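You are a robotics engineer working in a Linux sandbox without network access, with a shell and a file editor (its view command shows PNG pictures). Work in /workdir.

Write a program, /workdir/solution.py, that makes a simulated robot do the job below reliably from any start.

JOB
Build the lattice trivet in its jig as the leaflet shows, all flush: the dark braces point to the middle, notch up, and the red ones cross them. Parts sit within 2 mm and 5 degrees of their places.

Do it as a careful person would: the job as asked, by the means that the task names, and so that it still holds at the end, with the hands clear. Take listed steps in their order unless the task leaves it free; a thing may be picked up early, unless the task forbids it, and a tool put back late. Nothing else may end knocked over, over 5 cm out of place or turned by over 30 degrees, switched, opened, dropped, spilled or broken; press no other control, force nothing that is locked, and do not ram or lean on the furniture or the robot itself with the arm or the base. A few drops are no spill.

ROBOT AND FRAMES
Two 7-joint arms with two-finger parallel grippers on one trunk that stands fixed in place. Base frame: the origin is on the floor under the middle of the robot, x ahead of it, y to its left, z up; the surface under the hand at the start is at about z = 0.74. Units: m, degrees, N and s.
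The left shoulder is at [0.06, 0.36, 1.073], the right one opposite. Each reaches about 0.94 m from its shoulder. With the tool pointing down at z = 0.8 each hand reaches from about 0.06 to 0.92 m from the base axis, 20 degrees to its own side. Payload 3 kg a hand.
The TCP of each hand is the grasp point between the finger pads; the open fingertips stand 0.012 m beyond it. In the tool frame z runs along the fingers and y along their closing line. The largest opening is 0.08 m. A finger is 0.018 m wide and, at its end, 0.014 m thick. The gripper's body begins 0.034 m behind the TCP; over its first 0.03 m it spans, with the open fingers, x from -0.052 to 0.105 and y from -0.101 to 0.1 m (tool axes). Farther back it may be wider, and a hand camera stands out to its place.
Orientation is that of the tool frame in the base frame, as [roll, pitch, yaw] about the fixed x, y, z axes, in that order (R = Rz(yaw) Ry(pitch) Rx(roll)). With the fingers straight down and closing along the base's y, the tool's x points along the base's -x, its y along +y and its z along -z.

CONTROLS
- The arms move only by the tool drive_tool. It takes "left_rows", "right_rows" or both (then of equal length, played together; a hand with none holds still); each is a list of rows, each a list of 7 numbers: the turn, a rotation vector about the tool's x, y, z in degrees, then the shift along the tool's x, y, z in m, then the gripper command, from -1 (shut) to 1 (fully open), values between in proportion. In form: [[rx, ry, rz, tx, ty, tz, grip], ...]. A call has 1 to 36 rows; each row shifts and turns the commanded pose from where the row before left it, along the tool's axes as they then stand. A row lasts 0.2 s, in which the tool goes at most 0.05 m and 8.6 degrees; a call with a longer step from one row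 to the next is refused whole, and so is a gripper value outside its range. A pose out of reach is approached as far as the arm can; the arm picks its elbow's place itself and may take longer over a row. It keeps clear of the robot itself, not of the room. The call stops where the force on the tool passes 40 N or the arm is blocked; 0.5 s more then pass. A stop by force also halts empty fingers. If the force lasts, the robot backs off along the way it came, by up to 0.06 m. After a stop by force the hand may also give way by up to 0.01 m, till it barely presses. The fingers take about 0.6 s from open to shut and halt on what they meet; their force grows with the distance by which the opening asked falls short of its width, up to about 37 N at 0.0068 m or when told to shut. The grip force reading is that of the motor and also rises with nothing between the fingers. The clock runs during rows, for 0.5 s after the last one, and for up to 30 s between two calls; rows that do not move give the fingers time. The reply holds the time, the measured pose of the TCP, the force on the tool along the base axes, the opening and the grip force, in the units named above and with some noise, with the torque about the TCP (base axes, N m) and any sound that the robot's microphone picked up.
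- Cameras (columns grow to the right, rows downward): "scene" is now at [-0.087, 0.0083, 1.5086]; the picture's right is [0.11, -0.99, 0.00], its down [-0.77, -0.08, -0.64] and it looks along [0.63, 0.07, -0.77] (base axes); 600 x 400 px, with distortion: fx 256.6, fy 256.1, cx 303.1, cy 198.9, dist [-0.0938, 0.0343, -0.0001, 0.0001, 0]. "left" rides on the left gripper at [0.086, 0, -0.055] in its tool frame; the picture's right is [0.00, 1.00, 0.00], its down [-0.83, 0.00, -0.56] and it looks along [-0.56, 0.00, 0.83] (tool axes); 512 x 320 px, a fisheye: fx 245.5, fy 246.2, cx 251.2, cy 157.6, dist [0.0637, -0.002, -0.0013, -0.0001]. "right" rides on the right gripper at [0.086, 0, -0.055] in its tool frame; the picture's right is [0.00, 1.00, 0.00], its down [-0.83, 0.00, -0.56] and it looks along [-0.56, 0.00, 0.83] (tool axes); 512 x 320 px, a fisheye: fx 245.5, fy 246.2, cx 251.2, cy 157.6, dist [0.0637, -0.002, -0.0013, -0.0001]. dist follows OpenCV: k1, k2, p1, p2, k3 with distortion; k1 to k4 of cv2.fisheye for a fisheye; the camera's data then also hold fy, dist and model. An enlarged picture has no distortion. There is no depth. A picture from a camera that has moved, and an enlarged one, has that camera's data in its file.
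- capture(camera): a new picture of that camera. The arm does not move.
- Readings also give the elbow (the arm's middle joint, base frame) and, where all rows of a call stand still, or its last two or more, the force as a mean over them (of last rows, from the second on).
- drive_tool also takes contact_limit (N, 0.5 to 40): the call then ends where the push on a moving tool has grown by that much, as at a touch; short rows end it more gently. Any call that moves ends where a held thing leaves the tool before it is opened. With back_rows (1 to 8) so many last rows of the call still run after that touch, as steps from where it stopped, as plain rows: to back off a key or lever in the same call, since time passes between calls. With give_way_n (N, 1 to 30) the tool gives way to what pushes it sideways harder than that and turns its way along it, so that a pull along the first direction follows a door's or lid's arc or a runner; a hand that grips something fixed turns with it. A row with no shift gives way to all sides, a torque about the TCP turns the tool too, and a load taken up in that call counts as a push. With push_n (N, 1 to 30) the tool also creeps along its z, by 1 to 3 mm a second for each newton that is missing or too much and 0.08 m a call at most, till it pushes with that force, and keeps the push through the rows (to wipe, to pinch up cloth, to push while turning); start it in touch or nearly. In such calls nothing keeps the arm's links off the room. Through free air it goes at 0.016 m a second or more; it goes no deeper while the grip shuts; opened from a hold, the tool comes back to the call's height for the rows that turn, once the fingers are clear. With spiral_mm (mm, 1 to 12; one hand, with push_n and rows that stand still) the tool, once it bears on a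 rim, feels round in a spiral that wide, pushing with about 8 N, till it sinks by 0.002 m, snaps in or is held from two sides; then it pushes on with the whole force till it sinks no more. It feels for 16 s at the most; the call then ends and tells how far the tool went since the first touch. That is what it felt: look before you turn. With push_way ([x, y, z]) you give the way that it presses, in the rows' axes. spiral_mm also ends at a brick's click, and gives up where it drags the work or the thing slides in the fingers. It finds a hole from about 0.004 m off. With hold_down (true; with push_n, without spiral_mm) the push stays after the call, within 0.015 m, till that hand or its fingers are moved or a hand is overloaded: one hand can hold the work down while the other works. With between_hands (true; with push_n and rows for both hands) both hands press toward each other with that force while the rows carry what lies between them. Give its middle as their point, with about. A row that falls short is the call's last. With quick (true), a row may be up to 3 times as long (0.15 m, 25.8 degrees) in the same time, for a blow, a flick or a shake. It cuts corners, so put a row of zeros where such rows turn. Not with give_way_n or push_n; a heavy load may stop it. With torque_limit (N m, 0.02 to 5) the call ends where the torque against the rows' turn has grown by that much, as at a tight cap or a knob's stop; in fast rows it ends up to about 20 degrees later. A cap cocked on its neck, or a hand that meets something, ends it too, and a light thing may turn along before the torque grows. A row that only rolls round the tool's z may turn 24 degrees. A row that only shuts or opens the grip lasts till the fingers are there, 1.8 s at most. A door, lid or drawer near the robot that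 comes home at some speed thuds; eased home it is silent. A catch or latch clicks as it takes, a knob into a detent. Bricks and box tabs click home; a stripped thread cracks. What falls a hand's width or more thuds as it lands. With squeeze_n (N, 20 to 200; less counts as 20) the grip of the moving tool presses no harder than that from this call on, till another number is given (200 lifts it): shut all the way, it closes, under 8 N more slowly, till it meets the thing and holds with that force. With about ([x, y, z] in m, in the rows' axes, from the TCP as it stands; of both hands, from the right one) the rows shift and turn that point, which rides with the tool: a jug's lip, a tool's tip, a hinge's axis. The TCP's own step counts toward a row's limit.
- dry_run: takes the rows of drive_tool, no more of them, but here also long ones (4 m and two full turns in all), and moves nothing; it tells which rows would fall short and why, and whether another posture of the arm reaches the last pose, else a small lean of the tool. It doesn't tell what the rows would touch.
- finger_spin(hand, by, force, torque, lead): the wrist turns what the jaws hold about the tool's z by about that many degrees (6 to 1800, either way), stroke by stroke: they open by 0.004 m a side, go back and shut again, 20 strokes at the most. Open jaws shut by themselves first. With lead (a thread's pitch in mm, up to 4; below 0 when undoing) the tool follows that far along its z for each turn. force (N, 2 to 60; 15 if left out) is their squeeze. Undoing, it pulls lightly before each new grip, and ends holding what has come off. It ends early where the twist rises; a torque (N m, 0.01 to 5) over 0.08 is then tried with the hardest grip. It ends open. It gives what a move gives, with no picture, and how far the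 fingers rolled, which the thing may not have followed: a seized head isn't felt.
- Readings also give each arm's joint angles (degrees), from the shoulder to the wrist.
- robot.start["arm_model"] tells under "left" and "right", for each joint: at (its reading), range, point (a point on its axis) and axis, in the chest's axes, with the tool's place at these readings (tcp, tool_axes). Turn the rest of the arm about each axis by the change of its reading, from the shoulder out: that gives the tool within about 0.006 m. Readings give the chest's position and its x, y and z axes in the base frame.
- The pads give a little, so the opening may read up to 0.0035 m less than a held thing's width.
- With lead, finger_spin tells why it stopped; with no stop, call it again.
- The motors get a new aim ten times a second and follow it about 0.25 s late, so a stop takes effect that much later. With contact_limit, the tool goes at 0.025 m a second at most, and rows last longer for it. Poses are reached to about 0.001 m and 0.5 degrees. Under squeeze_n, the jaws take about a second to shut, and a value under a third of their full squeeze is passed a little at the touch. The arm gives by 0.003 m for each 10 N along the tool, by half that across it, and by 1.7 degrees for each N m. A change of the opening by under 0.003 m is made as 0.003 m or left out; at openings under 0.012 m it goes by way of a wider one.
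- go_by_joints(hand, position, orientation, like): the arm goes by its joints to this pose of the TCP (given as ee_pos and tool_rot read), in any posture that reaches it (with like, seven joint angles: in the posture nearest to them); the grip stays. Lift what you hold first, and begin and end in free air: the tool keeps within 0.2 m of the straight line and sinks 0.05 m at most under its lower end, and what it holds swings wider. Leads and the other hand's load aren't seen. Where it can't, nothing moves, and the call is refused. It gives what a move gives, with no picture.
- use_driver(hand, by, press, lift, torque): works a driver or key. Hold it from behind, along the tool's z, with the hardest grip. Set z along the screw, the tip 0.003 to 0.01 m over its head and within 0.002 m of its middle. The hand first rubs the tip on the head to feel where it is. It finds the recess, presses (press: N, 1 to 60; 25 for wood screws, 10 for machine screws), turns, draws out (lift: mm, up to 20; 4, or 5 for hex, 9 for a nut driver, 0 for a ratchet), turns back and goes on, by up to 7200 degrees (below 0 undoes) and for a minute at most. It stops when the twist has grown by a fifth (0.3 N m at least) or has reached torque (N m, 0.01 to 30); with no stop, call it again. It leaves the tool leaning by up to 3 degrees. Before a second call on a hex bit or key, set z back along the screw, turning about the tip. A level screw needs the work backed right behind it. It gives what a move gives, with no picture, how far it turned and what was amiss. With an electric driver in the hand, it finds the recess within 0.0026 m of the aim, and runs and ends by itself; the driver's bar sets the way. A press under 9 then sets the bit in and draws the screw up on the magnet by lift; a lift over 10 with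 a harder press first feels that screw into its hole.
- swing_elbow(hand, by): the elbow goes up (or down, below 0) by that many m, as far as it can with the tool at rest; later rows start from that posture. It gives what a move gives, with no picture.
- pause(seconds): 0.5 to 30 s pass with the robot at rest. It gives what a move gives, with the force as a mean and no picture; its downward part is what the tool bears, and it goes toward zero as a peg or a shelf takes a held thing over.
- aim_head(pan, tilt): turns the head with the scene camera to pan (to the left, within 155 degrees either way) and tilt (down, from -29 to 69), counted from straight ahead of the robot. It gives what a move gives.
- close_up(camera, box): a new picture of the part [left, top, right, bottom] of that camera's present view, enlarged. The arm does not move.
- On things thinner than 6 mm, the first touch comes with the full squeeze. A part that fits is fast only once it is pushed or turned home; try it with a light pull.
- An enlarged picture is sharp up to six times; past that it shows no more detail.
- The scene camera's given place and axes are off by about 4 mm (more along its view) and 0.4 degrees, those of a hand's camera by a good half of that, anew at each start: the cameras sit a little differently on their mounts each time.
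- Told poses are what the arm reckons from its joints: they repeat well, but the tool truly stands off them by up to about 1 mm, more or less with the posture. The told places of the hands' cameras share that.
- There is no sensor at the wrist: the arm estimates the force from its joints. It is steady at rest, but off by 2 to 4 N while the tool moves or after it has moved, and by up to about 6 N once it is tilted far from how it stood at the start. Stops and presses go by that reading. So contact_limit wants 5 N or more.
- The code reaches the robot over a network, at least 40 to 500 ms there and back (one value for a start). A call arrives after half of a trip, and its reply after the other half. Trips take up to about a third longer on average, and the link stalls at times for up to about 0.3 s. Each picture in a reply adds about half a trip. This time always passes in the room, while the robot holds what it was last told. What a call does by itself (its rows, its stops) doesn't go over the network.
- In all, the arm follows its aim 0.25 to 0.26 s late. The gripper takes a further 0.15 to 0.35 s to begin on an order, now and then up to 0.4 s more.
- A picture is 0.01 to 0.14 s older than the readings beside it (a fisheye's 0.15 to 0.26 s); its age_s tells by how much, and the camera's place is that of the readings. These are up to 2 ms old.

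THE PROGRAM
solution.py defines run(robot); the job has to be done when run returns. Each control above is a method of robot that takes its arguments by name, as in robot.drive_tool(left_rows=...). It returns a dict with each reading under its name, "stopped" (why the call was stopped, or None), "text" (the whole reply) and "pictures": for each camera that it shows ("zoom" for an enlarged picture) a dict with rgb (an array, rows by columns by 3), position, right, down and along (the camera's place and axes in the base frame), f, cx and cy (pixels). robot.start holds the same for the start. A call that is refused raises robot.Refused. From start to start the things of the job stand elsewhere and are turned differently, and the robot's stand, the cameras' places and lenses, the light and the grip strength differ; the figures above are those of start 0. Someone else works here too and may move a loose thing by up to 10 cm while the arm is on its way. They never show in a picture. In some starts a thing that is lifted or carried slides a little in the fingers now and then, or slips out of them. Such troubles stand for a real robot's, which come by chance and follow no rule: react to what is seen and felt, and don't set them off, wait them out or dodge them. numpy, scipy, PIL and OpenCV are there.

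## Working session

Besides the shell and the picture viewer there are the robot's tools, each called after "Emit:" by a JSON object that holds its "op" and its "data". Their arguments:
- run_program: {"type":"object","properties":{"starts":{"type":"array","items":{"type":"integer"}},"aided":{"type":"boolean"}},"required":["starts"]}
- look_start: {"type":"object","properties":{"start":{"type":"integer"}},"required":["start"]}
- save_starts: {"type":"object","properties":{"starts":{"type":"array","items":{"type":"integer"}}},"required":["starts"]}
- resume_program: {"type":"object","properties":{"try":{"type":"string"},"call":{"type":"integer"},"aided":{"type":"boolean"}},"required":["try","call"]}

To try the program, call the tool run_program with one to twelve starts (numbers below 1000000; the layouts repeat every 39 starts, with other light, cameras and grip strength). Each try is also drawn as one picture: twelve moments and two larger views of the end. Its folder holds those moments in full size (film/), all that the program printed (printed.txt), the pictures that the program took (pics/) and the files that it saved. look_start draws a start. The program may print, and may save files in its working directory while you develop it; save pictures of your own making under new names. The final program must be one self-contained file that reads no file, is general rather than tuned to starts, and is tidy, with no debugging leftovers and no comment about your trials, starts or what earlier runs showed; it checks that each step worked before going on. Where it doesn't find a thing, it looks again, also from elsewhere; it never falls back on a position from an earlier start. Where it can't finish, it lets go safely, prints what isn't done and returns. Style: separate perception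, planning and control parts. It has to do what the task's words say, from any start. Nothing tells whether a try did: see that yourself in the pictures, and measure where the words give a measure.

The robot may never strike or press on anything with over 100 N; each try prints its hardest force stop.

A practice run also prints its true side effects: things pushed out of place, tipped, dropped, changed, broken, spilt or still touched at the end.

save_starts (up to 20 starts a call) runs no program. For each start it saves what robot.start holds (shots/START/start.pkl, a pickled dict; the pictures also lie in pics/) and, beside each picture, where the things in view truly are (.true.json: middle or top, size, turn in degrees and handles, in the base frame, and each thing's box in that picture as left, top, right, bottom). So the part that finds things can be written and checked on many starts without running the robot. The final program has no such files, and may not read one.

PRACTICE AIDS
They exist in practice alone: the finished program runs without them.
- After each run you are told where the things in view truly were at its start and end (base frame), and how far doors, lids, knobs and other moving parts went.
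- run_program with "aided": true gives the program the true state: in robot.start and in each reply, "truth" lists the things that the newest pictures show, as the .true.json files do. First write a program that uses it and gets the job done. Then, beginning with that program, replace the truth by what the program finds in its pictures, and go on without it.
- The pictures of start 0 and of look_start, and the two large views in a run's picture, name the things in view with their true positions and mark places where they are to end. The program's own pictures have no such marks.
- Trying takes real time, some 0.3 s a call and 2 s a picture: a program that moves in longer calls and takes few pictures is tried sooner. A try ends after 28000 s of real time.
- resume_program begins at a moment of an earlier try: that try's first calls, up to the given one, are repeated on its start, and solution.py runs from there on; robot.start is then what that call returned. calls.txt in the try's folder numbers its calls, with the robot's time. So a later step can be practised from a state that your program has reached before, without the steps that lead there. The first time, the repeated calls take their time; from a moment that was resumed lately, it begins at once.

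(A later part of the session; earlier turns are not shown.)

```bash
cd /workdir; ls runs/003_start1 runs/003_start1/pics runs/003_start1/film; cut -c1-400 runs/003_start1/printed.txt | head -80; head -40 runs/003_start1/calls.txt | cut -c1-200
```

```text
runs/003_start1:
calls.txt
film
film.png
pics
printed.txt
solution.py

runs/003_start1/film:
00_0s.png
01_7s.png
02_7s.png
03_12s.png
04_12s.png
05_17s.png
06_17s.png
07_22s.png
08_22s.png
09_27s.png
10_27s.png
11_27s.png

runs/003_start1/pics:
000_left.json
000_left.png
000_right.json
000_right.png
000_scene.json
000_scene.png
003_right.json
003_right.png
004_zoom.json
004_zoom.png
008_right.json
008_right.png
009_zoom.json
009_zoom.png
013_right.json
013_right.png
014_zoom.json
014_zoom.png
017_right.json
017_right.png
018_zoom.json
018_zoom.png
022_right.json
022_right.png
023_zoom.json
023_zoom.png
026_zoom.json
026_zoom.png
030_left.json
030_left.png
031_zoom.json
031_zoom.png
[{'name': 'lattice bar', 'centre': [0.443, -0.095, 0.748], 'size': [0.226, 0.008, 0.017], 'yaw': 93.0, 'tilt': 0, 'foot_top_z': [0.74, 0.757]}, {'name': 'lattice bar', 'centre': [0.664, 0.193, 0.749], 'size': [0.226, 0.008, 0.017], 'yaw': -1.0, 'tilt': 180, 'foot_top_z': [0.74, 0.757]}, {'name': 'dark brace', 'centre': [0.756, -0.185, 0.748], 'size': [0.075, 0.007, 0.017], 'yaw': -106.0, 'tilt': 0
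right [0.62, 0.03, 1.0] [0.6199, 0.0297, 0.9999] [179.9, -25.1, -180.0] None [] 2.8
right [0.62, 0.03, 1.0] [0.6202, 0.0304, 1.0005] [179.9, -25.0, -179.9] None [] 4.4
clock: 4.4
left_ee_pos: [0.5096, 0.3227, 1.0029]
left_tool_rot: [180.0, 0.1, 179.9]
left_wrist_force: [-1.6, -0.2, 1.2]
left_wrist_torque: [-0.02, -0.13, 0.03]
left_grip_width: 0.0801
left_gripper_force: 0.1
left_joint angles: [0.4, -11.4, 4.3, 142.3, 1.1, 49.0, 3.8]
left_elbow: [0.0783, 0.3538, 1.399]
right_ee_pos: [0.6202, 0.0304, 1.0005]
right_tool_rot: [179.9, -25.0, -179.9]
right_wrist_force: [-0.4, -1.3, 0.8]
right_wrist_torque: [0.27, -0.23, -0.03]
right_grip_width: 0.0801
right_gripper_force: 0.1
right_joint angles: [24.1, 45.5, 11.6, 59.8, 5.5, 96.2, 33.3]
right_elbow: [0.3109, -0.2299, 1.237]
right joints allow a turn about the tool's z of: [90.0, -260.0]
chest position: [0.0001, 0.0001, 1.073]
chest axes: [[1.0, 0.0, 0.0], [0.0, 1.0, 0.0], [0.0, 0.0, 1.0]]
head pan, tilt: [-2.7, 47.4]
taken
{'position': array([0.5661, 0.0311, 1.0856]), 'right': array([4.0e-04, 1.0e+00, 1.2e-03]), 'down': array([ 9.872e-01, -7.000e-04,  1.593e-01]), 'along': array([ 0.1593,  0.0011, -0.9872]), 'f': 438.9, 'cx': 244.6, 'cy': 250.7, 'age_s': 0.237, 'rgb': (512, 512, 3)}
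1.79 times; it has an f, cx and cy of its own
right [0.7, 0.03, 0.9] [0.6446, 0.0302, 0.9685] [180.0, -29.4, -179.9] None [] 6.7
right [0.7, 0.03, 0.9] [0.6447, 0.0303, 0.9684] [-180.0, -29.5, -179.9] None [] 7.5
{'position': array([0.5973, 0.0309, 1.0578]), 'right': array([-8.e-04,  1.e+00, -5.e-04]), 'down': array([9.966e-01, 8.000e-04, 8.210e-02]), 'along': array([ 8.210e-02, -5.000e-04, -9.966e-01]), 'f': 433.0, 'cx': 244.5, 'cy': 292.9, 'age_s': 0.232, 'rgb': (512, 512, 3)}
right [0.72, 0.0, 0.88] [0.7199, -0.0005, 0.8806] [179.9, 34.0, 179.8] None [] 10.8
right [0.72, 0.0, 0.88] [0.7198, 0.001, 0.8797] [180.0, 34.0, 179.9] None [] 11.8
{'position': array([0.6188, 0.0016, 0.8767]), 'right': array([ 0.003 ,  1.    , -0.0011]), 'down': array([ 3.714e-01, -1.000e-04,  9.285e-01]), 'along': array([ 0.9285, -0.0032, -0.3714]), 'f': 346.9, 'cx': 258.4, 'cy': 251.0, 'age_s': 0.251, 'rgb': (512, 512, 3)}
right [0.62, -0.09, 0.84] [0.6209, -0.0912, 0.8403] [179.8, 0.2, -179.5] None [] 14.1
right [0.62, -0.09, 0.84] [0.6198, -0.0895, 0.8393] [-179.7, 0.2, 180.0] None [] 15.0
{'position': array([ 0.5346, -0.0889,  0.8932]), 'right': array([ 0.0015,  1.    , -0.0051]), 'down': array([0.8258, 0.0016, 0.5639]), 'along': array([ 0.5639, -0.005 , -0.8258]), 'f': 728.8, 'cx': 259.8, 'cy': 314.6, 'age_s': 0.253, 'rgb': (512, 512, 3)}
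right [0.78, -0.2, 0.83] [0.7786, -0.2009, 0.8295] [-179.8, -0.5, 179.6] None [] 17.2
right [0.78, -0.2, 0.83] [0.7803, -0.2003, 0.8294] [179.8, 0.2, -179.9] None [] 18.1
{'position': array([ 0.6948, -0.2001,  0.8834]), 'right': array([-8.0e-04,  1.0e+00,  3.6e-03]), 'down': array([ 0.8253, -0.0014,  0.5647]), 'along': array([ 0.5647,  0.0035, -0.8253]), 'f': 749.2, 'cx': 259.9, 'cy': 247.9, 'age_s': 0.252, 'rgb': (512, 512, 3)}
right [0.5, -0.3, 1.0] [0.5003, -0.3, 0.9992] [179.7, 0.4, -179.9] None [] 21.1
right [0.5, -0.3, 1.0] [0.5002, -0.3002, 1.0012] [-179.7, -0.3, -179.9] None [] 22.0
{'position': array([-0.0839, -0.0037,  1.5128]), 'right': array([-0.0466, -0.9989,  0.    ]), 'down': array([-0.7347,  0.0343, -0.6775]), 'along': array([ 0.6768, -0.0316, -0.7355]), 'f': 1291.4, 'cx': 375.0, 'cy': 533.1, 'age_s': 0.041, 'rgb': (396, 600, 3)}
left [0.585, 0.419, 0.8] [0.5851, 0.4191, 0.8] [179.9, 0.1, -89.8] None [] 25.7
left [0.585, 0.419, 0.8] [0.5849, 0.419, 0.8001] [179.9, 0.1, -89.9] None [] 26.6
{'position': array([0.5845, 0.3329, 0.8542]), 'right': array([-1.    , -0.0021,  0.0027]), 'down': array([-2.000e-04,  8.258e-01,  5.640e-01]), 'along': array([-0.0034,  0.564 , -0.8258]), 'f': 749.2, 'cx': 259.9, 'cy': 247.9, 'age_s': 0.24, 'rgb': (512, 512, 3)}
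1 2.8 s drive_tool
2 4.4 s drive_tool
3 4.6 s capture
4 4.8 s close_up
5 6.7 s drive_tool
6 7.5 s drive_tool
7 7.7 s capture
8 8.0 s close_up
9 10.8 s drive_tool
10 11.8 s drive_tool
11 11.9 s capture
12 12.2 s close_up
13 14.1 s drive_tool
14 15.0 s drive_tool
15 15.2 s capture
16 15.5 s close_up
17 17.2 s drive_tool
18 18.1 s drive_tool
19 18.3 s capture
20 18.6 s close_up
21 21.1 s drive_tool
22 22.0 s drive_tool
23 22.2 s close_up
24 25.7 s drive_tool
25 26.6 s drive_tool
26 26.8 s capture
27 27.2 s close_up
```

View /workdir/runs/003_start1/film.png

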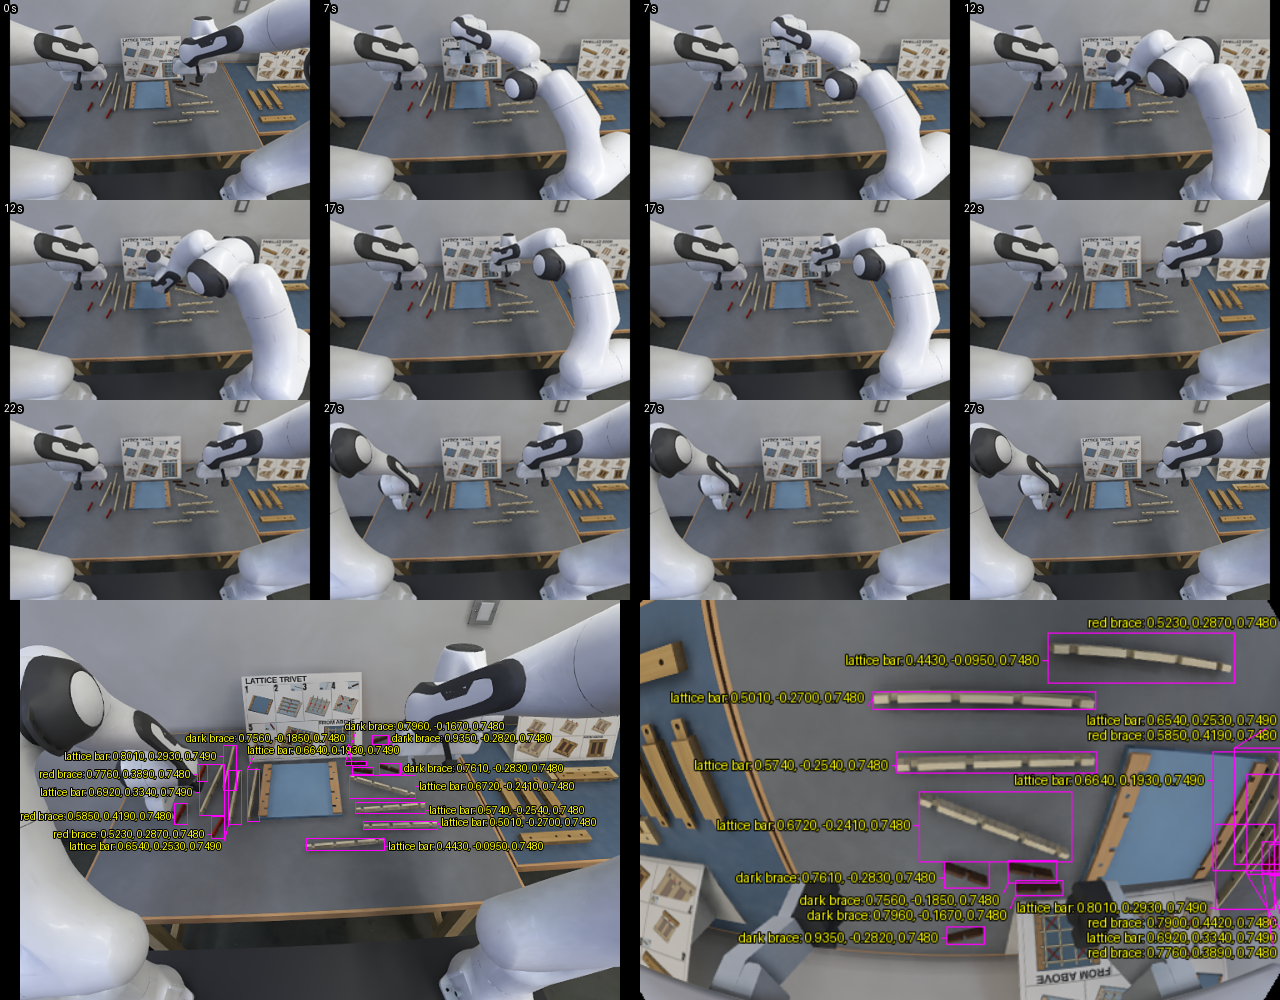

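```bash
cd /workdir; cat > dev/mont.py <<'EOF'
import sys
from PIL import Image
def mont(files,out,cols=3,scale=1.0):
    ims=[Image.open(f).convert('RGB') for f in files]
    ims=[i.resize((int(i.width*scale),int(i.height*scale)),Image.LANCZOS) for i in ims]
    w=max(i.width for i in ims);h=max(i.height for i in ims)
    W=Image.new('RGB',(w*cols,h*((len(ims)+cols-1)//cols)))
    for k,i in enumerate(ims): W.paste(i,((k%cols)*w,(k//cols)*h))
    W.save(out)
if __name__=='__main__':
    mont(sys.argv[4:],sys.argv[1],int(sys.argv[2]),float(sys.argv[3]))
EOF
cd runs/003_start1/pics; python3 ../../../dev/mont.py /tmp/a.png 3 1.2 004_zoom.png 009_zoom.png 014_zoom.png 018_zoom.png 023_zoom.png 031_zoom.png;  python3 ../../../dev/mont.py /tmp/b.png 1 2 026_zoom.png
```

```text
(no output)
```

View /tmp/a.png

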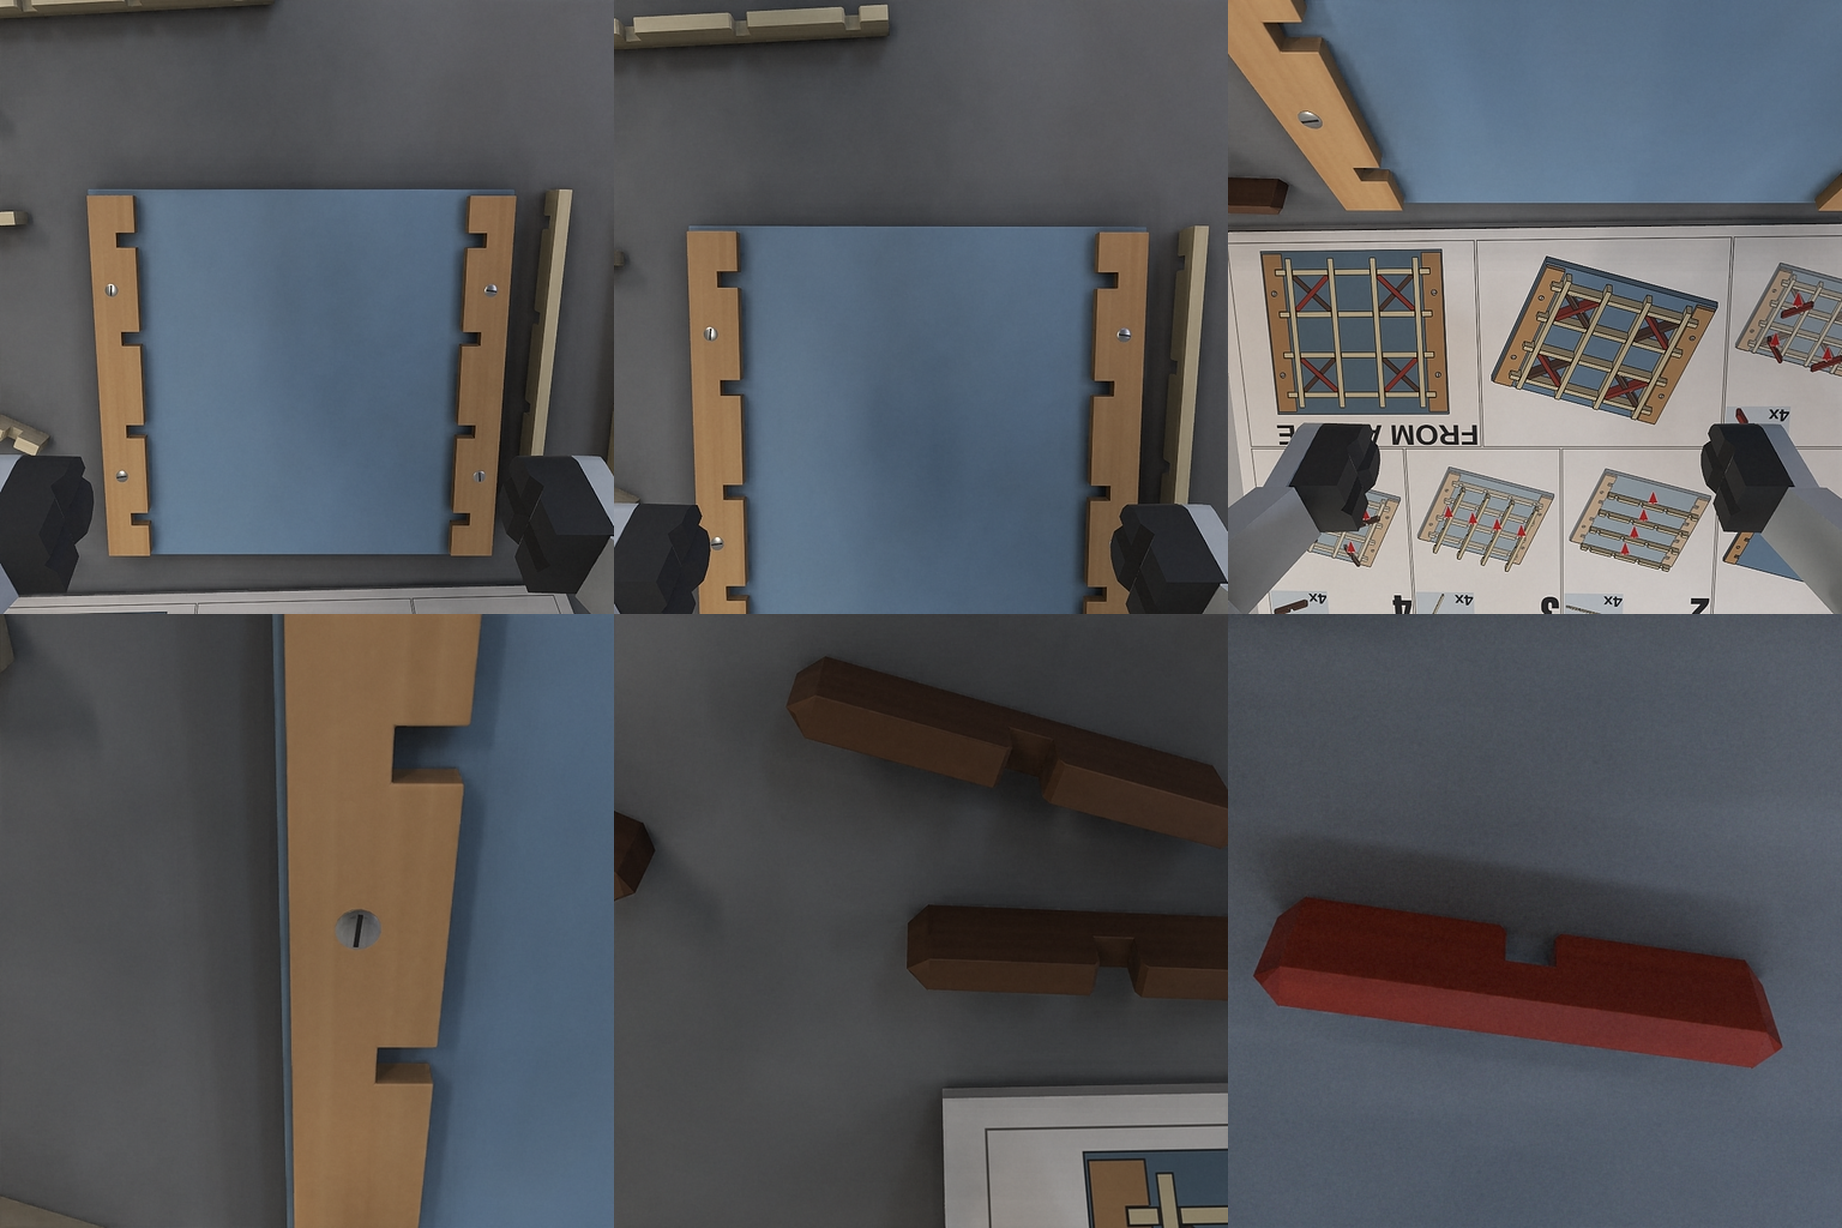

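View /tmp/b.png

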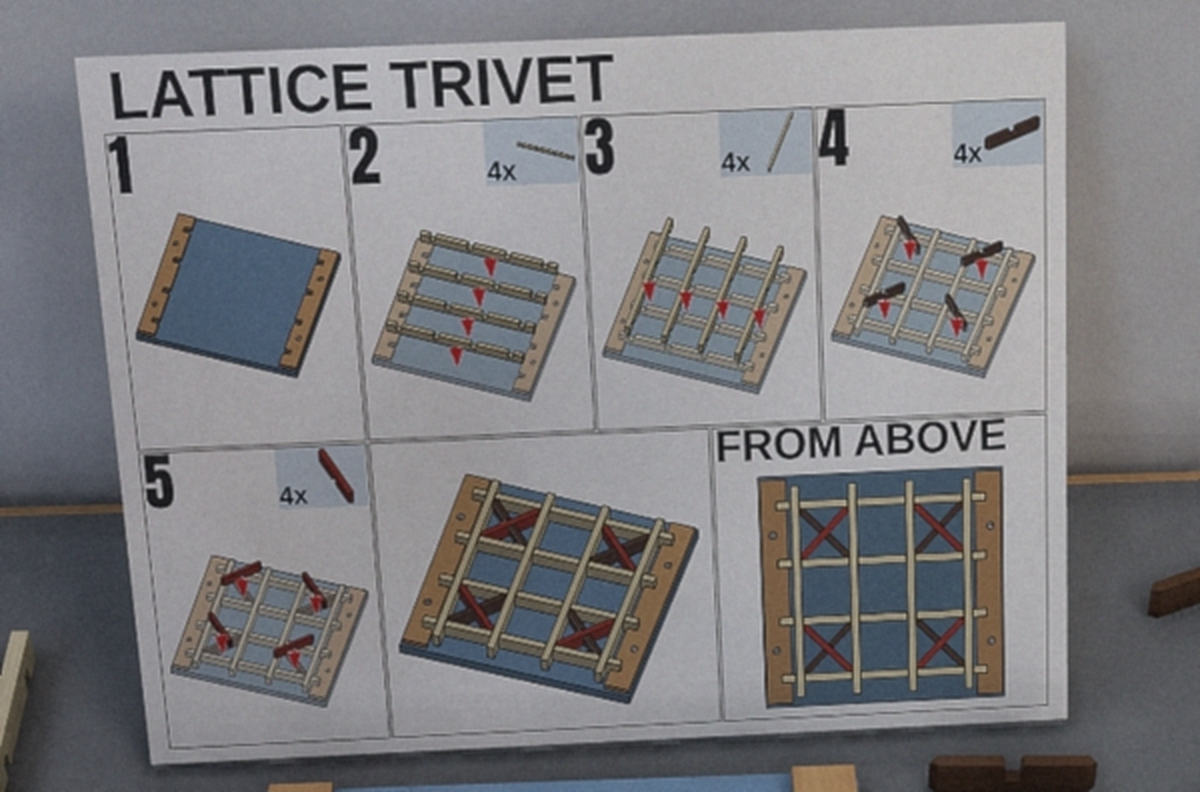

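```bash
cd /workdir; python3 -c "
import json,glob,collections
for f in sorted(glob.glob('shots/*/pics/000_scene.true.json')):
    t=json.load(open(f))['things']
    print(f,collections.Counter((x['name'],tuple(x['size']),x['tilt'],tuple(x['foot_top_z'])) for x in t))
import pickle
for i in range(20):
    s=pickle.load(open(f'shots/{i}/start.pkl','rb'))
    p=s['pictures']
    print(i,s['left_ee_pos'],s['right_ee_pos'],s['chest position'],s['head pan, tilt'],p['scene']['position'],p['scene']['f'],p['left']['f'],p['left']['cx'],p['right']['f'],s['left_joint angles'][2],s['right_joint angles'][2])
"; cat runs/003_start1/pics/0{04,18,23}_zoom.json
```

```text
shots/1/pics/000_scene.true.json Counter({('lattice bar', (0.226, 0.008, 0.017), 0, (0.74, 0.757)): 4, ('lattice bar', (0.226, 0.008, 0.017), 180, (0.74, 0.757)): 4, ('dark brace', (0.075, 0.007, 0.017), 0, (0.74, 0.757)): 4, ('red brace', (0.075, 0.007, 0.017), 180, (0.74, 0.757)): 4})
shots/13/pics/000_scene.true.json Counter({('lattice bar', (0.226, 0.008, 0.017), 0, (0.74, 0.757)): 4, ('lattice bar', (0.226, 0.008, 0.017), 180, (0.74, 0.757)): 4, ('dark brace', (0.075, 0.007, 0.017), 0, (0.74, 0.757)): 4, ('red brace', (0.075, 0.007, 0.017), 180, (0.74, 0.757)): 4})
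shots/17/pics/000_scene.true.json Counter({('lattice bar', (0.226, 0.008, 0.017), 0, (0.74, 0.757)): 4, ('lattice bar', (0.226, 0.008, 0.017), 180, (0.74, 0.757)): 4, ('dark brace', (0.075, 0.007, 0.017), 0, (0.74, 0.757)): 4, ('red brace', (0.075, 0.007, 0.017), 180, (0.74, 0.757)): 4})
shots/3/pics/000_scene.true.json Counter({('lattice bar', (0.226, 0.008, 0.017), 0, (0.74, 0.757)): 4, ('lattice bar', (0.226, 0.008, 0.017), 180, (0.74, 0.757)): 4, ('dark brace', (0.075, 0.007, 0.017), 0, (0.74, 0.757)): 4, ('red brace', (0.075, 0.007, 0.017), 180, (0.74, 0.757)): 4})
shots/5/pics/000_scene.true.json Counter({('lattice bar', (0.226, 0.008, 0.017), 0, (0.74, 0.757)): 4, ('lattice bar', (0.226, 0.008, 0.017), 180, (0.74, 0.757)): 4, ('dark brace', (0.075, 0.007, 0.017), 0, (0.74, 0.757)): 4, ('red brace', (0.075, 0.007, 0.017), 180, (0.74, 0.757)): 4})
shots/7/pics/000_scene.true.json Counter({('lattice bar', (0.226, 0.008, 0.017), 0, (0.74, 0.757)): 4, ('lattice bar', (0.226, 0.008, 0.017), 180, (0.74, 0.757)): 4, ('dark brace', (0.075, 0.007, 0.017), 0, (0.74, 0.757)): 4, ('red brace', (0.075, 0.007, 0.017), 180, (0.74, 0.757)): 4})
0 [0.4733, 0.3947, 0.9837] [0.4799, -0.0698, 1.0086] [0.0001, 0.0, 1.0729] [6.2, 50.5] [-0.087   0.0083  1.5086] 256.6 245.5 251.2 245.5 2.0 4.4
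1 [0.5096, 0.3227, 1.0029] [0.5137, -0.187, 1.0163] [0.0001, 0.0001, 1.073] [-2.7, 47.4] [-0.0839 -0.0037  1.5128] 319.4 245.5 251.2 245.5 4.3 5.6
2 [0.6027, 0.2777, 0.9892] [0.5641, -0.2447, 1.0294] [0.0, 0.0, 1.0728] [-3.5, 47.4] [-0.084  -0.0049  1.5128] 299.9 245.5 251.2 245.5 4.3 4.7
3 [0.5369, 0.2397, 1.0219] [0.5865, -0.3371, 1.0503] [0.0001, 0.0001, 1.0732] [-5.6, 47.1] [-0.084  -0.0078  1.5132] 270.8 245.5 251.2 245.5 6.5 -0.9
4 [0.4863, 0.2353, 1.0714] [0.5599, -0.2744, 1.0514] [-0.0001, -0.0001, 1.073] [-1.2, 48.0] [-0.0844 -0.0017  1.5119] 326.3 245.5 251.2 245.5 7.4 4.7
5 [0.5824, 0.3829, 1.0804] [0.6426, -0.2533, 1.0284] [0.0001, -0.0001, 1.0733] [-0.1, 46.9] [-8.3400e-02 -2.0000e-04  1.5135e+00] 302.0 245.5 251.2 245.5 -0.1 5.0
6 [0.5158, 0.2348, 1.0122] [0.4799, -0.1975, 1.0632] [-0.0001, 0.0, 1.0731] [2.2, 49.4] [-0.0857  0.003   1.5099] 289.3 245.5 251.2 245.5 5.1 9.4
7 [0.6087, 0.251, 1.0343] [0.564, -0.2408, 1.0181] [0.0, 0.0, 1.0731] [-0.1, 45.2] [-8.2000e-02 -1.0000e-04  1.5159e+00] 302.5 245.5 251.2 245.5 5.0 4.5
8 [0.4376, 0.2756, 1.0307] [0.5232, -0.088, 1.0397] [0.0, 0.0, 1.073] [9.5, 52.8] [-0.09    0.0123  1.5054] 250.3 245.5 251.2 245.5 6.8 7.8
9 [0.5271, 0.2268, 1.0709] [0.5448, -0.1577, 1.0194] [-0.0001, 0.0, 1.073] [6.8, 54.2] [-0.0909  0.0087  1.5036] 311.0 245.5 251.2 245.5 6.3 6.3
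10 [0.5369, 0.3134, 1.074] [0.6517, -0.2148, 0.9919] [0.0001, 0.0001, 1.0731] [5.1, 52.1] [-0.0886  0.0067  1.5063] 274.2 245.5 251.2 245.5 5.2 4.7
11 [0.5127, 0.4497, 1.031] [0.6233, -0.1394, 1.0752] [0.0001, -0.0001, 1.0729] [4.0, 48.6] [-0.0851  0.0055  1.5111] 289.8 245.5 251.2 245.5 -0.3 5.5
12 [0.4784, 0.1858, 1.0588] [0.3468, -0.6655, 0.9795] [0.0001, 0.0003, 1.0729] [-7.9, 46.2] [-0.0835 -0.0112  1.5144] 248.1 245.5 251.2 245.5 8.1 1.2
13 [0.6043, 0.3425, 0.9964] [0.5026, -0.1395, 0.9928] [0.0, -0.0, 1.0729] [-1.0, 49.0] [-8.5400e-02 -1.3000e-03  1.5105e+00] 341.5 245.5 251.2 245.5 0.0 4.4
14 [0.4554, 0.2416, 0.9869] [0.5999, -0.1427, 1.0869] [-0.0, 0.0001, 1.0728] [3.1, 52.5] [-0.0888  0.0041  1.5058] 245.8 245.5 251.2 245.5 6.6 4.8
15 [0.6229, 0.3114, 0.9996] [0.5631, -0.1859, 1.0526] [-0.0001, 0.0002, 1.0729] [2.7, 44.9] [-0.0818  0.004   1.5163] 299.3 245.5 251.2 245.5 -0.6 7.1
16 [0.6363, 0.242, 1.0492] [0.501, -0.2361, 1.034] [-0.0001, 0.0, 1.0728] [1.5, 47.9] [-0.0844  0.002   1.512 ] 270.8 245.5 251.2 245.5 5.1 7.0
17 [0.5209, 0.3149, 1.0404] [0.6257, -0.1513, 1.0155] [0.0002, 0.0002, 1.073] [4.7, 50.4] [-0.0869  0.0063  1.5086] 325.6 245.5 251.2 245.5 4.6 4.2
18 [0.498, 0.3266, 1.0511] [0.6461, -0.1532, 1.0794] [-0.0001, 0.0, 1.0732] [0.5, 48.2] [-8.4500e-02  7.0000e-04  1.5117e+00] 288.2 245.5 251.2 245.5 4.6 4.0
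19 [0.5468, 0.343, 1.0287] [0.6653, -0.1611, 1.0195] [-0.0, 0.0001, 1.073] [7.3, 46.2] [-0.0834  0.0104  1.5145] 267.3 245.5 251.2 245.5 -0.5 5.1
{"position": [0.5661, 0.0311, 1.0856], "right": [0.0004, 1.0, 0.0012], "down": [0.9872, -0.0007, 0.1593], "along": [0.1593, 0.0011, -0.9872], "f": 438.9, "cx": 244.6, "cy": 250.7, "age_s": 0.237}{"position": [0.5346, -0.0889, 0.8932], "right": [0.0015, 1.0, -0.0051], "down": [0.8258, 0.0016, 0.5639], "along": [0.5639, -0.005, -0.8258], "f": 728.8, "cx": 259.8, "cy": 314.6, "age_s": 0.253}{"position": [0.6948, -0.2001, 0.8834], "right": [-0.0008, 1.0, 0.0036], "down": [0.8253, -0.0014, 0.5647], "along": [0.5647, 0.0035, -0.8253], "f": 749.2, "cx": 259.9, "cy": 247.9, "age_s": 0.252}
```

```bash
cd /workdir; cat > dev/explore_base.py <<'EOF'
import numpy as np, pickle
from scipy.spatial.transform import Rotation as Rot
def R_of(rpy): return Rot.from_euler('xyz', rpy, degrees=True).as_matrix()
class X:
    def __init__(s,robot):
        s.robot=robot; s.r=robot.start; s.log=[]; s.grip={'left':1,'right':1}
    def go(s,hand,p,rpy,grip=None,its=1,**kw):
        if grip is None: grip=s.grip[hand]
        s.grip[hand]=grip
        for it in range(its):
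            r=s.r; p0=np.array(r[hand+'_ee_pos']); R0=R_of(r[hand+'_tool_rot']); R1=R_of(rpy)
            rv=Rot.from_matrix(R0.T@R1).as_rotvec(degrees=True); d=np.array(p)-p0
            n=int(max(1,np.ceil(np.linalg.norm(d)/0.04),np.ceil(np.linalg.norm(rv)/7)))
            rows=[];R=R0
            for i in range(n):
                rows.append([*(rv/n),*(R.T@d/n),grip]); R=R@Rot.from_rotvec(rv/n,degrees=True).as_matrix()
            if not kw: rows+=[[0,0,0,0,0,0,grip]]*3
            s.r=s.robot.drive_tool(**{hand+'_rows':[[float(x) for x in r] for r in rows]},**kw)
            print(hand,np.round(p,4),s.r[hand+'_ee_pos'],s.r[hand+'_tool_rot'],s.r[hand+'_wrist_force'],s.r[hand+'_grip_width'],s.r['stopped'],s.r['clock'],s.r['text'].split('\n')[-1][:150])
        return s.r
    def zoom(s,cam,P,half,tag=''):
        if cam=='scene':
            c=s.robot.start['pictures']['scene']; q=np.array([c['right'],c['down'],c['along']])@(np.array(P)-c['position'])
            u,v=c['f']*q[:2]/q[2]+[c['cx'],c['cy']]; W,H=600,400
        else:
            R=R_of(s.r[cam+'_tool_rot']); t=R.T@(np.array(P)-s.r[cam+'_ee_pos'])-[0.086,0,-0.055]
            q=np.array([[0,1,0],[-.8266,0,-.5628],[-.5628,0,.8266]])@t
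            th=np.arctan2(np.hypot(*q[:2]),q[2]); td=th*(1+0.0637*th**2)
            u,v=245.5*td*q[:2]/np.hypot(*q[:2])+[251.2,157.6]; W,H=512,320
        box=[int(max(0,u-half)),int(max(0,v-half)),int(min(W,u+half)),int(min(H,v+half))]
        r=s.robot.close_up(camera=cam,box=box); z=r['pictures']['zoom']
        print('zoom',len(s.log),tag,box,r['text'],z['f'],z['cx'],z['cy'],z['rgb'].shape)
        s.log.append(dict(tag=tag,cam=cam,pic=z,box=box,state={k:v for k,v in s.r.items() if k!='pictures'}))
        pickle.dump(s.log,open('log.pkl','wb'))
EOF
cat dev/explore_base.py > solution.py; cat >> solution.py <<'EOF'
def run(robot):
    x=X(robot)
    # bar, side and top
    B=np.array([0.501,-0.27,0.75])
    x.go('right',B+[0.0,0,0.10],[180,0,180])
    x.zoom('right',B,130,'bar all')
    x.go('right',B+[-0.03,0.031,0.035],[180,0,180])
    x.zoom('right',B+[0,0.031,0],35,'bar notch side')
    x.go('right',B+[0.06,0.1,0.045],[180,0,180])
    x.zoom('right',B+[0,0.1,0],50,'bar end top')
    x.go('right',B+[0.0,0.04,0.035],[180,0,270])
    x.zoom('right',B+[0,-0.031,0],40,'bar notch along')
    x.zoom('right',B+[0,0,0],150,'bar along')
    D=np.array([0.761,-0.283,0.75])
    x.go('right',D+[0.0,0,0.07],[180,0,152])
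    x.go('right',D+[0.04,-0.02,0.05],[180,0,152])
    x.zoom('right',D,90,'dark top')
    x.zoom('right',D+[0.015,0.028,0],35,'dark end')
    x.go('right',D+[-0.03,0.015,0.04],[180,0,152])
    x.zoom('right',D,70,'dark side')
    x.go('right',D+[0,0,0.035],[180,0,242])
    x.zoom('right',D,70,'dark along')
    J=np.array([0.675,0.02,0.75])
    x.go('right',J+[0,0,0.12],[180,0,270])
    x.zoom('right',J+[0,-0.02,0],150,'jig 270')
    x.go('right',J+[0,0.08,0.06],[180,0,270])
    x.zoom('right',J+[0,0.11,0],130,'jig rail 270')
    x.go('right',J+[0,0.0,0.06],[180,0,270])
    x.zoom('right',J+[0.03,0.11,0],40,'jig slot 270')
    x.go('right',J+[-0.12,0.0,0.12],[180,0,180])
    x.zoom('right',J+[-0.03,0,0],150,'jig 180')
    x.go('right',J+[-0.14,-0.11,0.05],[180,0,180],grip=-1)
    x.zoom('right',J+[-0.11,-0.11,0],50,'jig corner')
    x.zoom('right',x.r['right_ee_pos'],60,'fingers shut')
    x.go('right',J+[-0.14,-0.11,0.05],[180,0,180],grip=-0.6)
    x.zoom('right',x.r['right_ee_pos'],60,'fingers 16')
    x.go('right',[0.55,-0.1,0.9],[180,0,180],grip=-0.6)
    x.go('left',[0.55,0.15,0.92],[180,0,90])
    x.zoom('left',x.r['right_ee_pos'],60,'right hand from left')
    x.zoom('scene',x.r['right_ee_pos'],40,'right hand from scene')
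    x.go('left',[0.654,0.23,0.8],[180,0,90])
    x.zoom('left',[0.654,0.19,0.75],130,'upper bars side')
    x.zoom('left',[0.63,0.193,0.75],30,'upper bars notch')
EOF
```

```text
(no output)
```

Emit:
{"op": "run_program", "data": {"starts": [1]}}

```text
start 1: the program ran to its end; ended at 50 s after 37 calls; force stops 0; side effects: none; picture: runs/004_start1/film.png
truly, at the start (base frame, m): lattice bar middle [0.443, -0.095, 0.748], turned 93.0 degrees; lattice bar middle [0.664, 0.193, 0.749], turned -1.0 degrees; dark brace middle [0.756, -0.185, 0.748], turned -106.0 degrees; red brace middle [0.585, 0.419, 0.748], turned -10.0 degrees; lattice bar middle [0.501, -0.27, 0.748], turned -90.0 degrees; lattice bar middle [0.654, 0.253, 0.749], turned 0.0 degrees; dark brace middle [0.761, -0.283, 0.748], turned 62.0 degrees; red brace middle [0.523, 0.287, 0.748], turned -16.0 degrees; lattice bar middle [0.672, -0.241, 0.748], turned -115.0 degrees; lattice bar middle [0.801, 0.293, 0.749], turned -1.0 degrees; dark brace middle [0.796, -0.167, 0.748], turned -93.0 degrees; red brace middle [0.79, 0.442, 0.748], turned -19.0 degrees; lattice bar middle [0.574, -0.254, 0.748], turned 93.0 degrees; lattice bar middle [0.692, 0.334, 0.749], turned -8.0 degrees; dark brace middle [0.935, -0.282, 0.748], turned 116.0 degrees; red brace middle [0.776, 0.389, 0.748], turned -7.0 degrees
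truly, at the end (base frame, m): lattice bar middle [0.443, -0.095, 0.748], turned 93.0 degrees; lattice bar middle [0.664, 0.193, 0.749], turned -1.0 degrees; dark brace middle [0.756, -0.185, 0.748], turned -106.0 degrees; red brace middle [0.585, 0.419, 0.748], turned -10.0 degrees; lattice bar middle [0.501, -0.27, 0.748], turned -90.0 degrees; lattice bar middle [0.654, 0.253, 0.749], turned 0.0 degrees; dark brace middle [0.761, -0.283, 0.748], turned 62.0 degrees; red brace middle [0.523, 0.287, 0.748], turned -16.0 degrees; lattice bar middle [0.672, -0.241, 0.748], turned -115.0 degrees; lattice bar middle [0.801, 0.293, 0.749], turned -1.0 degrees; dark brace middle [0.796, -0.167, 0.748], turned -93.0 degrees; red brace middle [0.79, 0.442, 0.748], turned -19.0 degrees; lattice bar middle [0.574, -0.254, 0.748], turned 93.0 degrees; lattice bar middle [0.692, 0.334, 0.749], turned -8.0 degrees; dark brace middle [0.935, -0.282, 0.748], turned 116.0 degrees; red brace middle [0.776, 0.389, 0.748], turned -7.0 degrees
 0.0, -90.0] [-0.2, -1.2, -0.2] 0.0801 None 27.2 head pan, tilt: [-2.7, 47.4]
zoom 9 jig 270 [99, 0, 399, 249] 1.33 times; it has an f, cx and cy of its own 327.3 260.6 319.4 (512, 512, 3)
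right [0.675 0.1   0.81 ] [0.6742, 0.0999, 0.8097] [-180.0, 0.0, -90.0] [-0.9, -1.5, -1.0] 0.0801 None 29.3 head pan, tilt: [-2.7, 47.4]
zoom 10 jig rail 270 [119, 75, 379, 320] 1.58 times; it has an f, cx and cy of its own 387.1 261.1 168.8 (512, 512, 3)
right [0.675 0.02  0.81 ] [0.6755, 0.0197, 0.8106] [-179.9, 0.1, -89.8] [-0.8, -0.8, -1.0] 0.0801 None 31.3 head pan, tilt: [-2.7, 47.4]
zoom 11 jig slot 270 [177, 226, 257, 306] 5.15 times; it has an f, cx and cy of its own 1263.1 457.4 -358.4 (512, 512, 3)
right [0.555 0.02  0.87 ] [0.5557, 0.0203, 0.8695] [179.8, 0.2, 179.9] [0.4, -2.4, -1.0] 0.0801 None 35.5 head pan, tilt: [-2.7, 47.4]
zoom 12 jig 180 [100, 53, 400, 320] 1.32 times; it has an f, cx and cy of its own 324.3 258.5 198.7 (512, 512, 3)
right [ 0.535 -0.09   0.8  ] [0.5343, -0.0904, 0.8006] [-179.8, -0.3, -179.9] [0.3, -1.3, -0.4] 0.0 None 37.9 head pan, tilt: [-2.7, 47.4]
zoom 13 jig corner [202, 166, 302, 266] 4.78 times; it has an f, cx and cy of its own 1173.2 251.7 -40.2 (512, 512, 3)
zoom 14 fingers shut [191, 197, 311, 317] 3.57 times; it has an f, cx and cy of its own 875.6 256.7 -141.5 (512, 512, 3)
right [ 0.535 -0.09   0.8  ] [0.5349, -0.0898, 0.8003] [179.7, 0.2, -179.9] [0.0, -1.4, -0.7] 0.016 None 39.9 head pan, tilt: [-2.7, 47.4]
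zoom 15 fingers 16 [191, 197, 311, 317] 3.57 times; it has an f, cx and cy of its own 875.6 256.7 -141.5 (512, 512, 3)
right [ 0.55 -0.1   0.9 ] [0.5506, -0.0997, 0.8999] [-179.8, -0.1, 179.7] [0.6, -1.6, -0.9] 0.016 None 42.1 head pan, tilt: [-2.7, 47.4]
left [0.55 0.15 0.92] [0.5499, 0.1497, 0.9201] [-179.9, -0.1, 90.2] [-0.2, -0.9, 1.0] 0.0801 None 46.0 head pan, tilt: [-2.7, 47.4]
zoom 16 right hand from left [191, 289, 311, 320] 3.68 times; it has an f, cx and cy of its own 904.3 256.7 -351.4 (512, 512, 3)
zoom 17 right hand from scene [287, 139, 367, 219] 4.91 times; it has an f, cx and cy of its own 1568.6 181.7 296.5 (396, 600, 3)
left [0.654 0.23  0.8  ] [0.6539, 0.2296, 0.7996] [179.9, 0.3, 89.6] [-1.1, -0.9, -0.5] 0.0801 None 48.8 head pan, tilt: [-2.7, 47.4]
zoom 18 upper bars side [121, 95, 381, 320] 1.58 times; it has an f, cx and cy of its own 387.2 256.3 150.8 (512, 512, 3)
zoom 19 upper bars notch [184, 192, 244, 252] 7.78 times; it has an f, cx and cy of its own 1910.0 562.0 -268.2 (512, 512, 3)
```

```bash
cd /workdir; ls runs/004_start1 ; cd runs/004_start1/pics; Z=($(ls *zoom.png)); python3 ../../../dev/mont.py /tmp/a.png 3 1.2 ${Z[@]:0:9}; python3 ../../../dev/mont.py /tmp/b.png 4 0.9 ${Z[@]:9:11}
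```

```text
calls.txt
film
film.png
log.pkl
pics
printed.txt
solution.py
```

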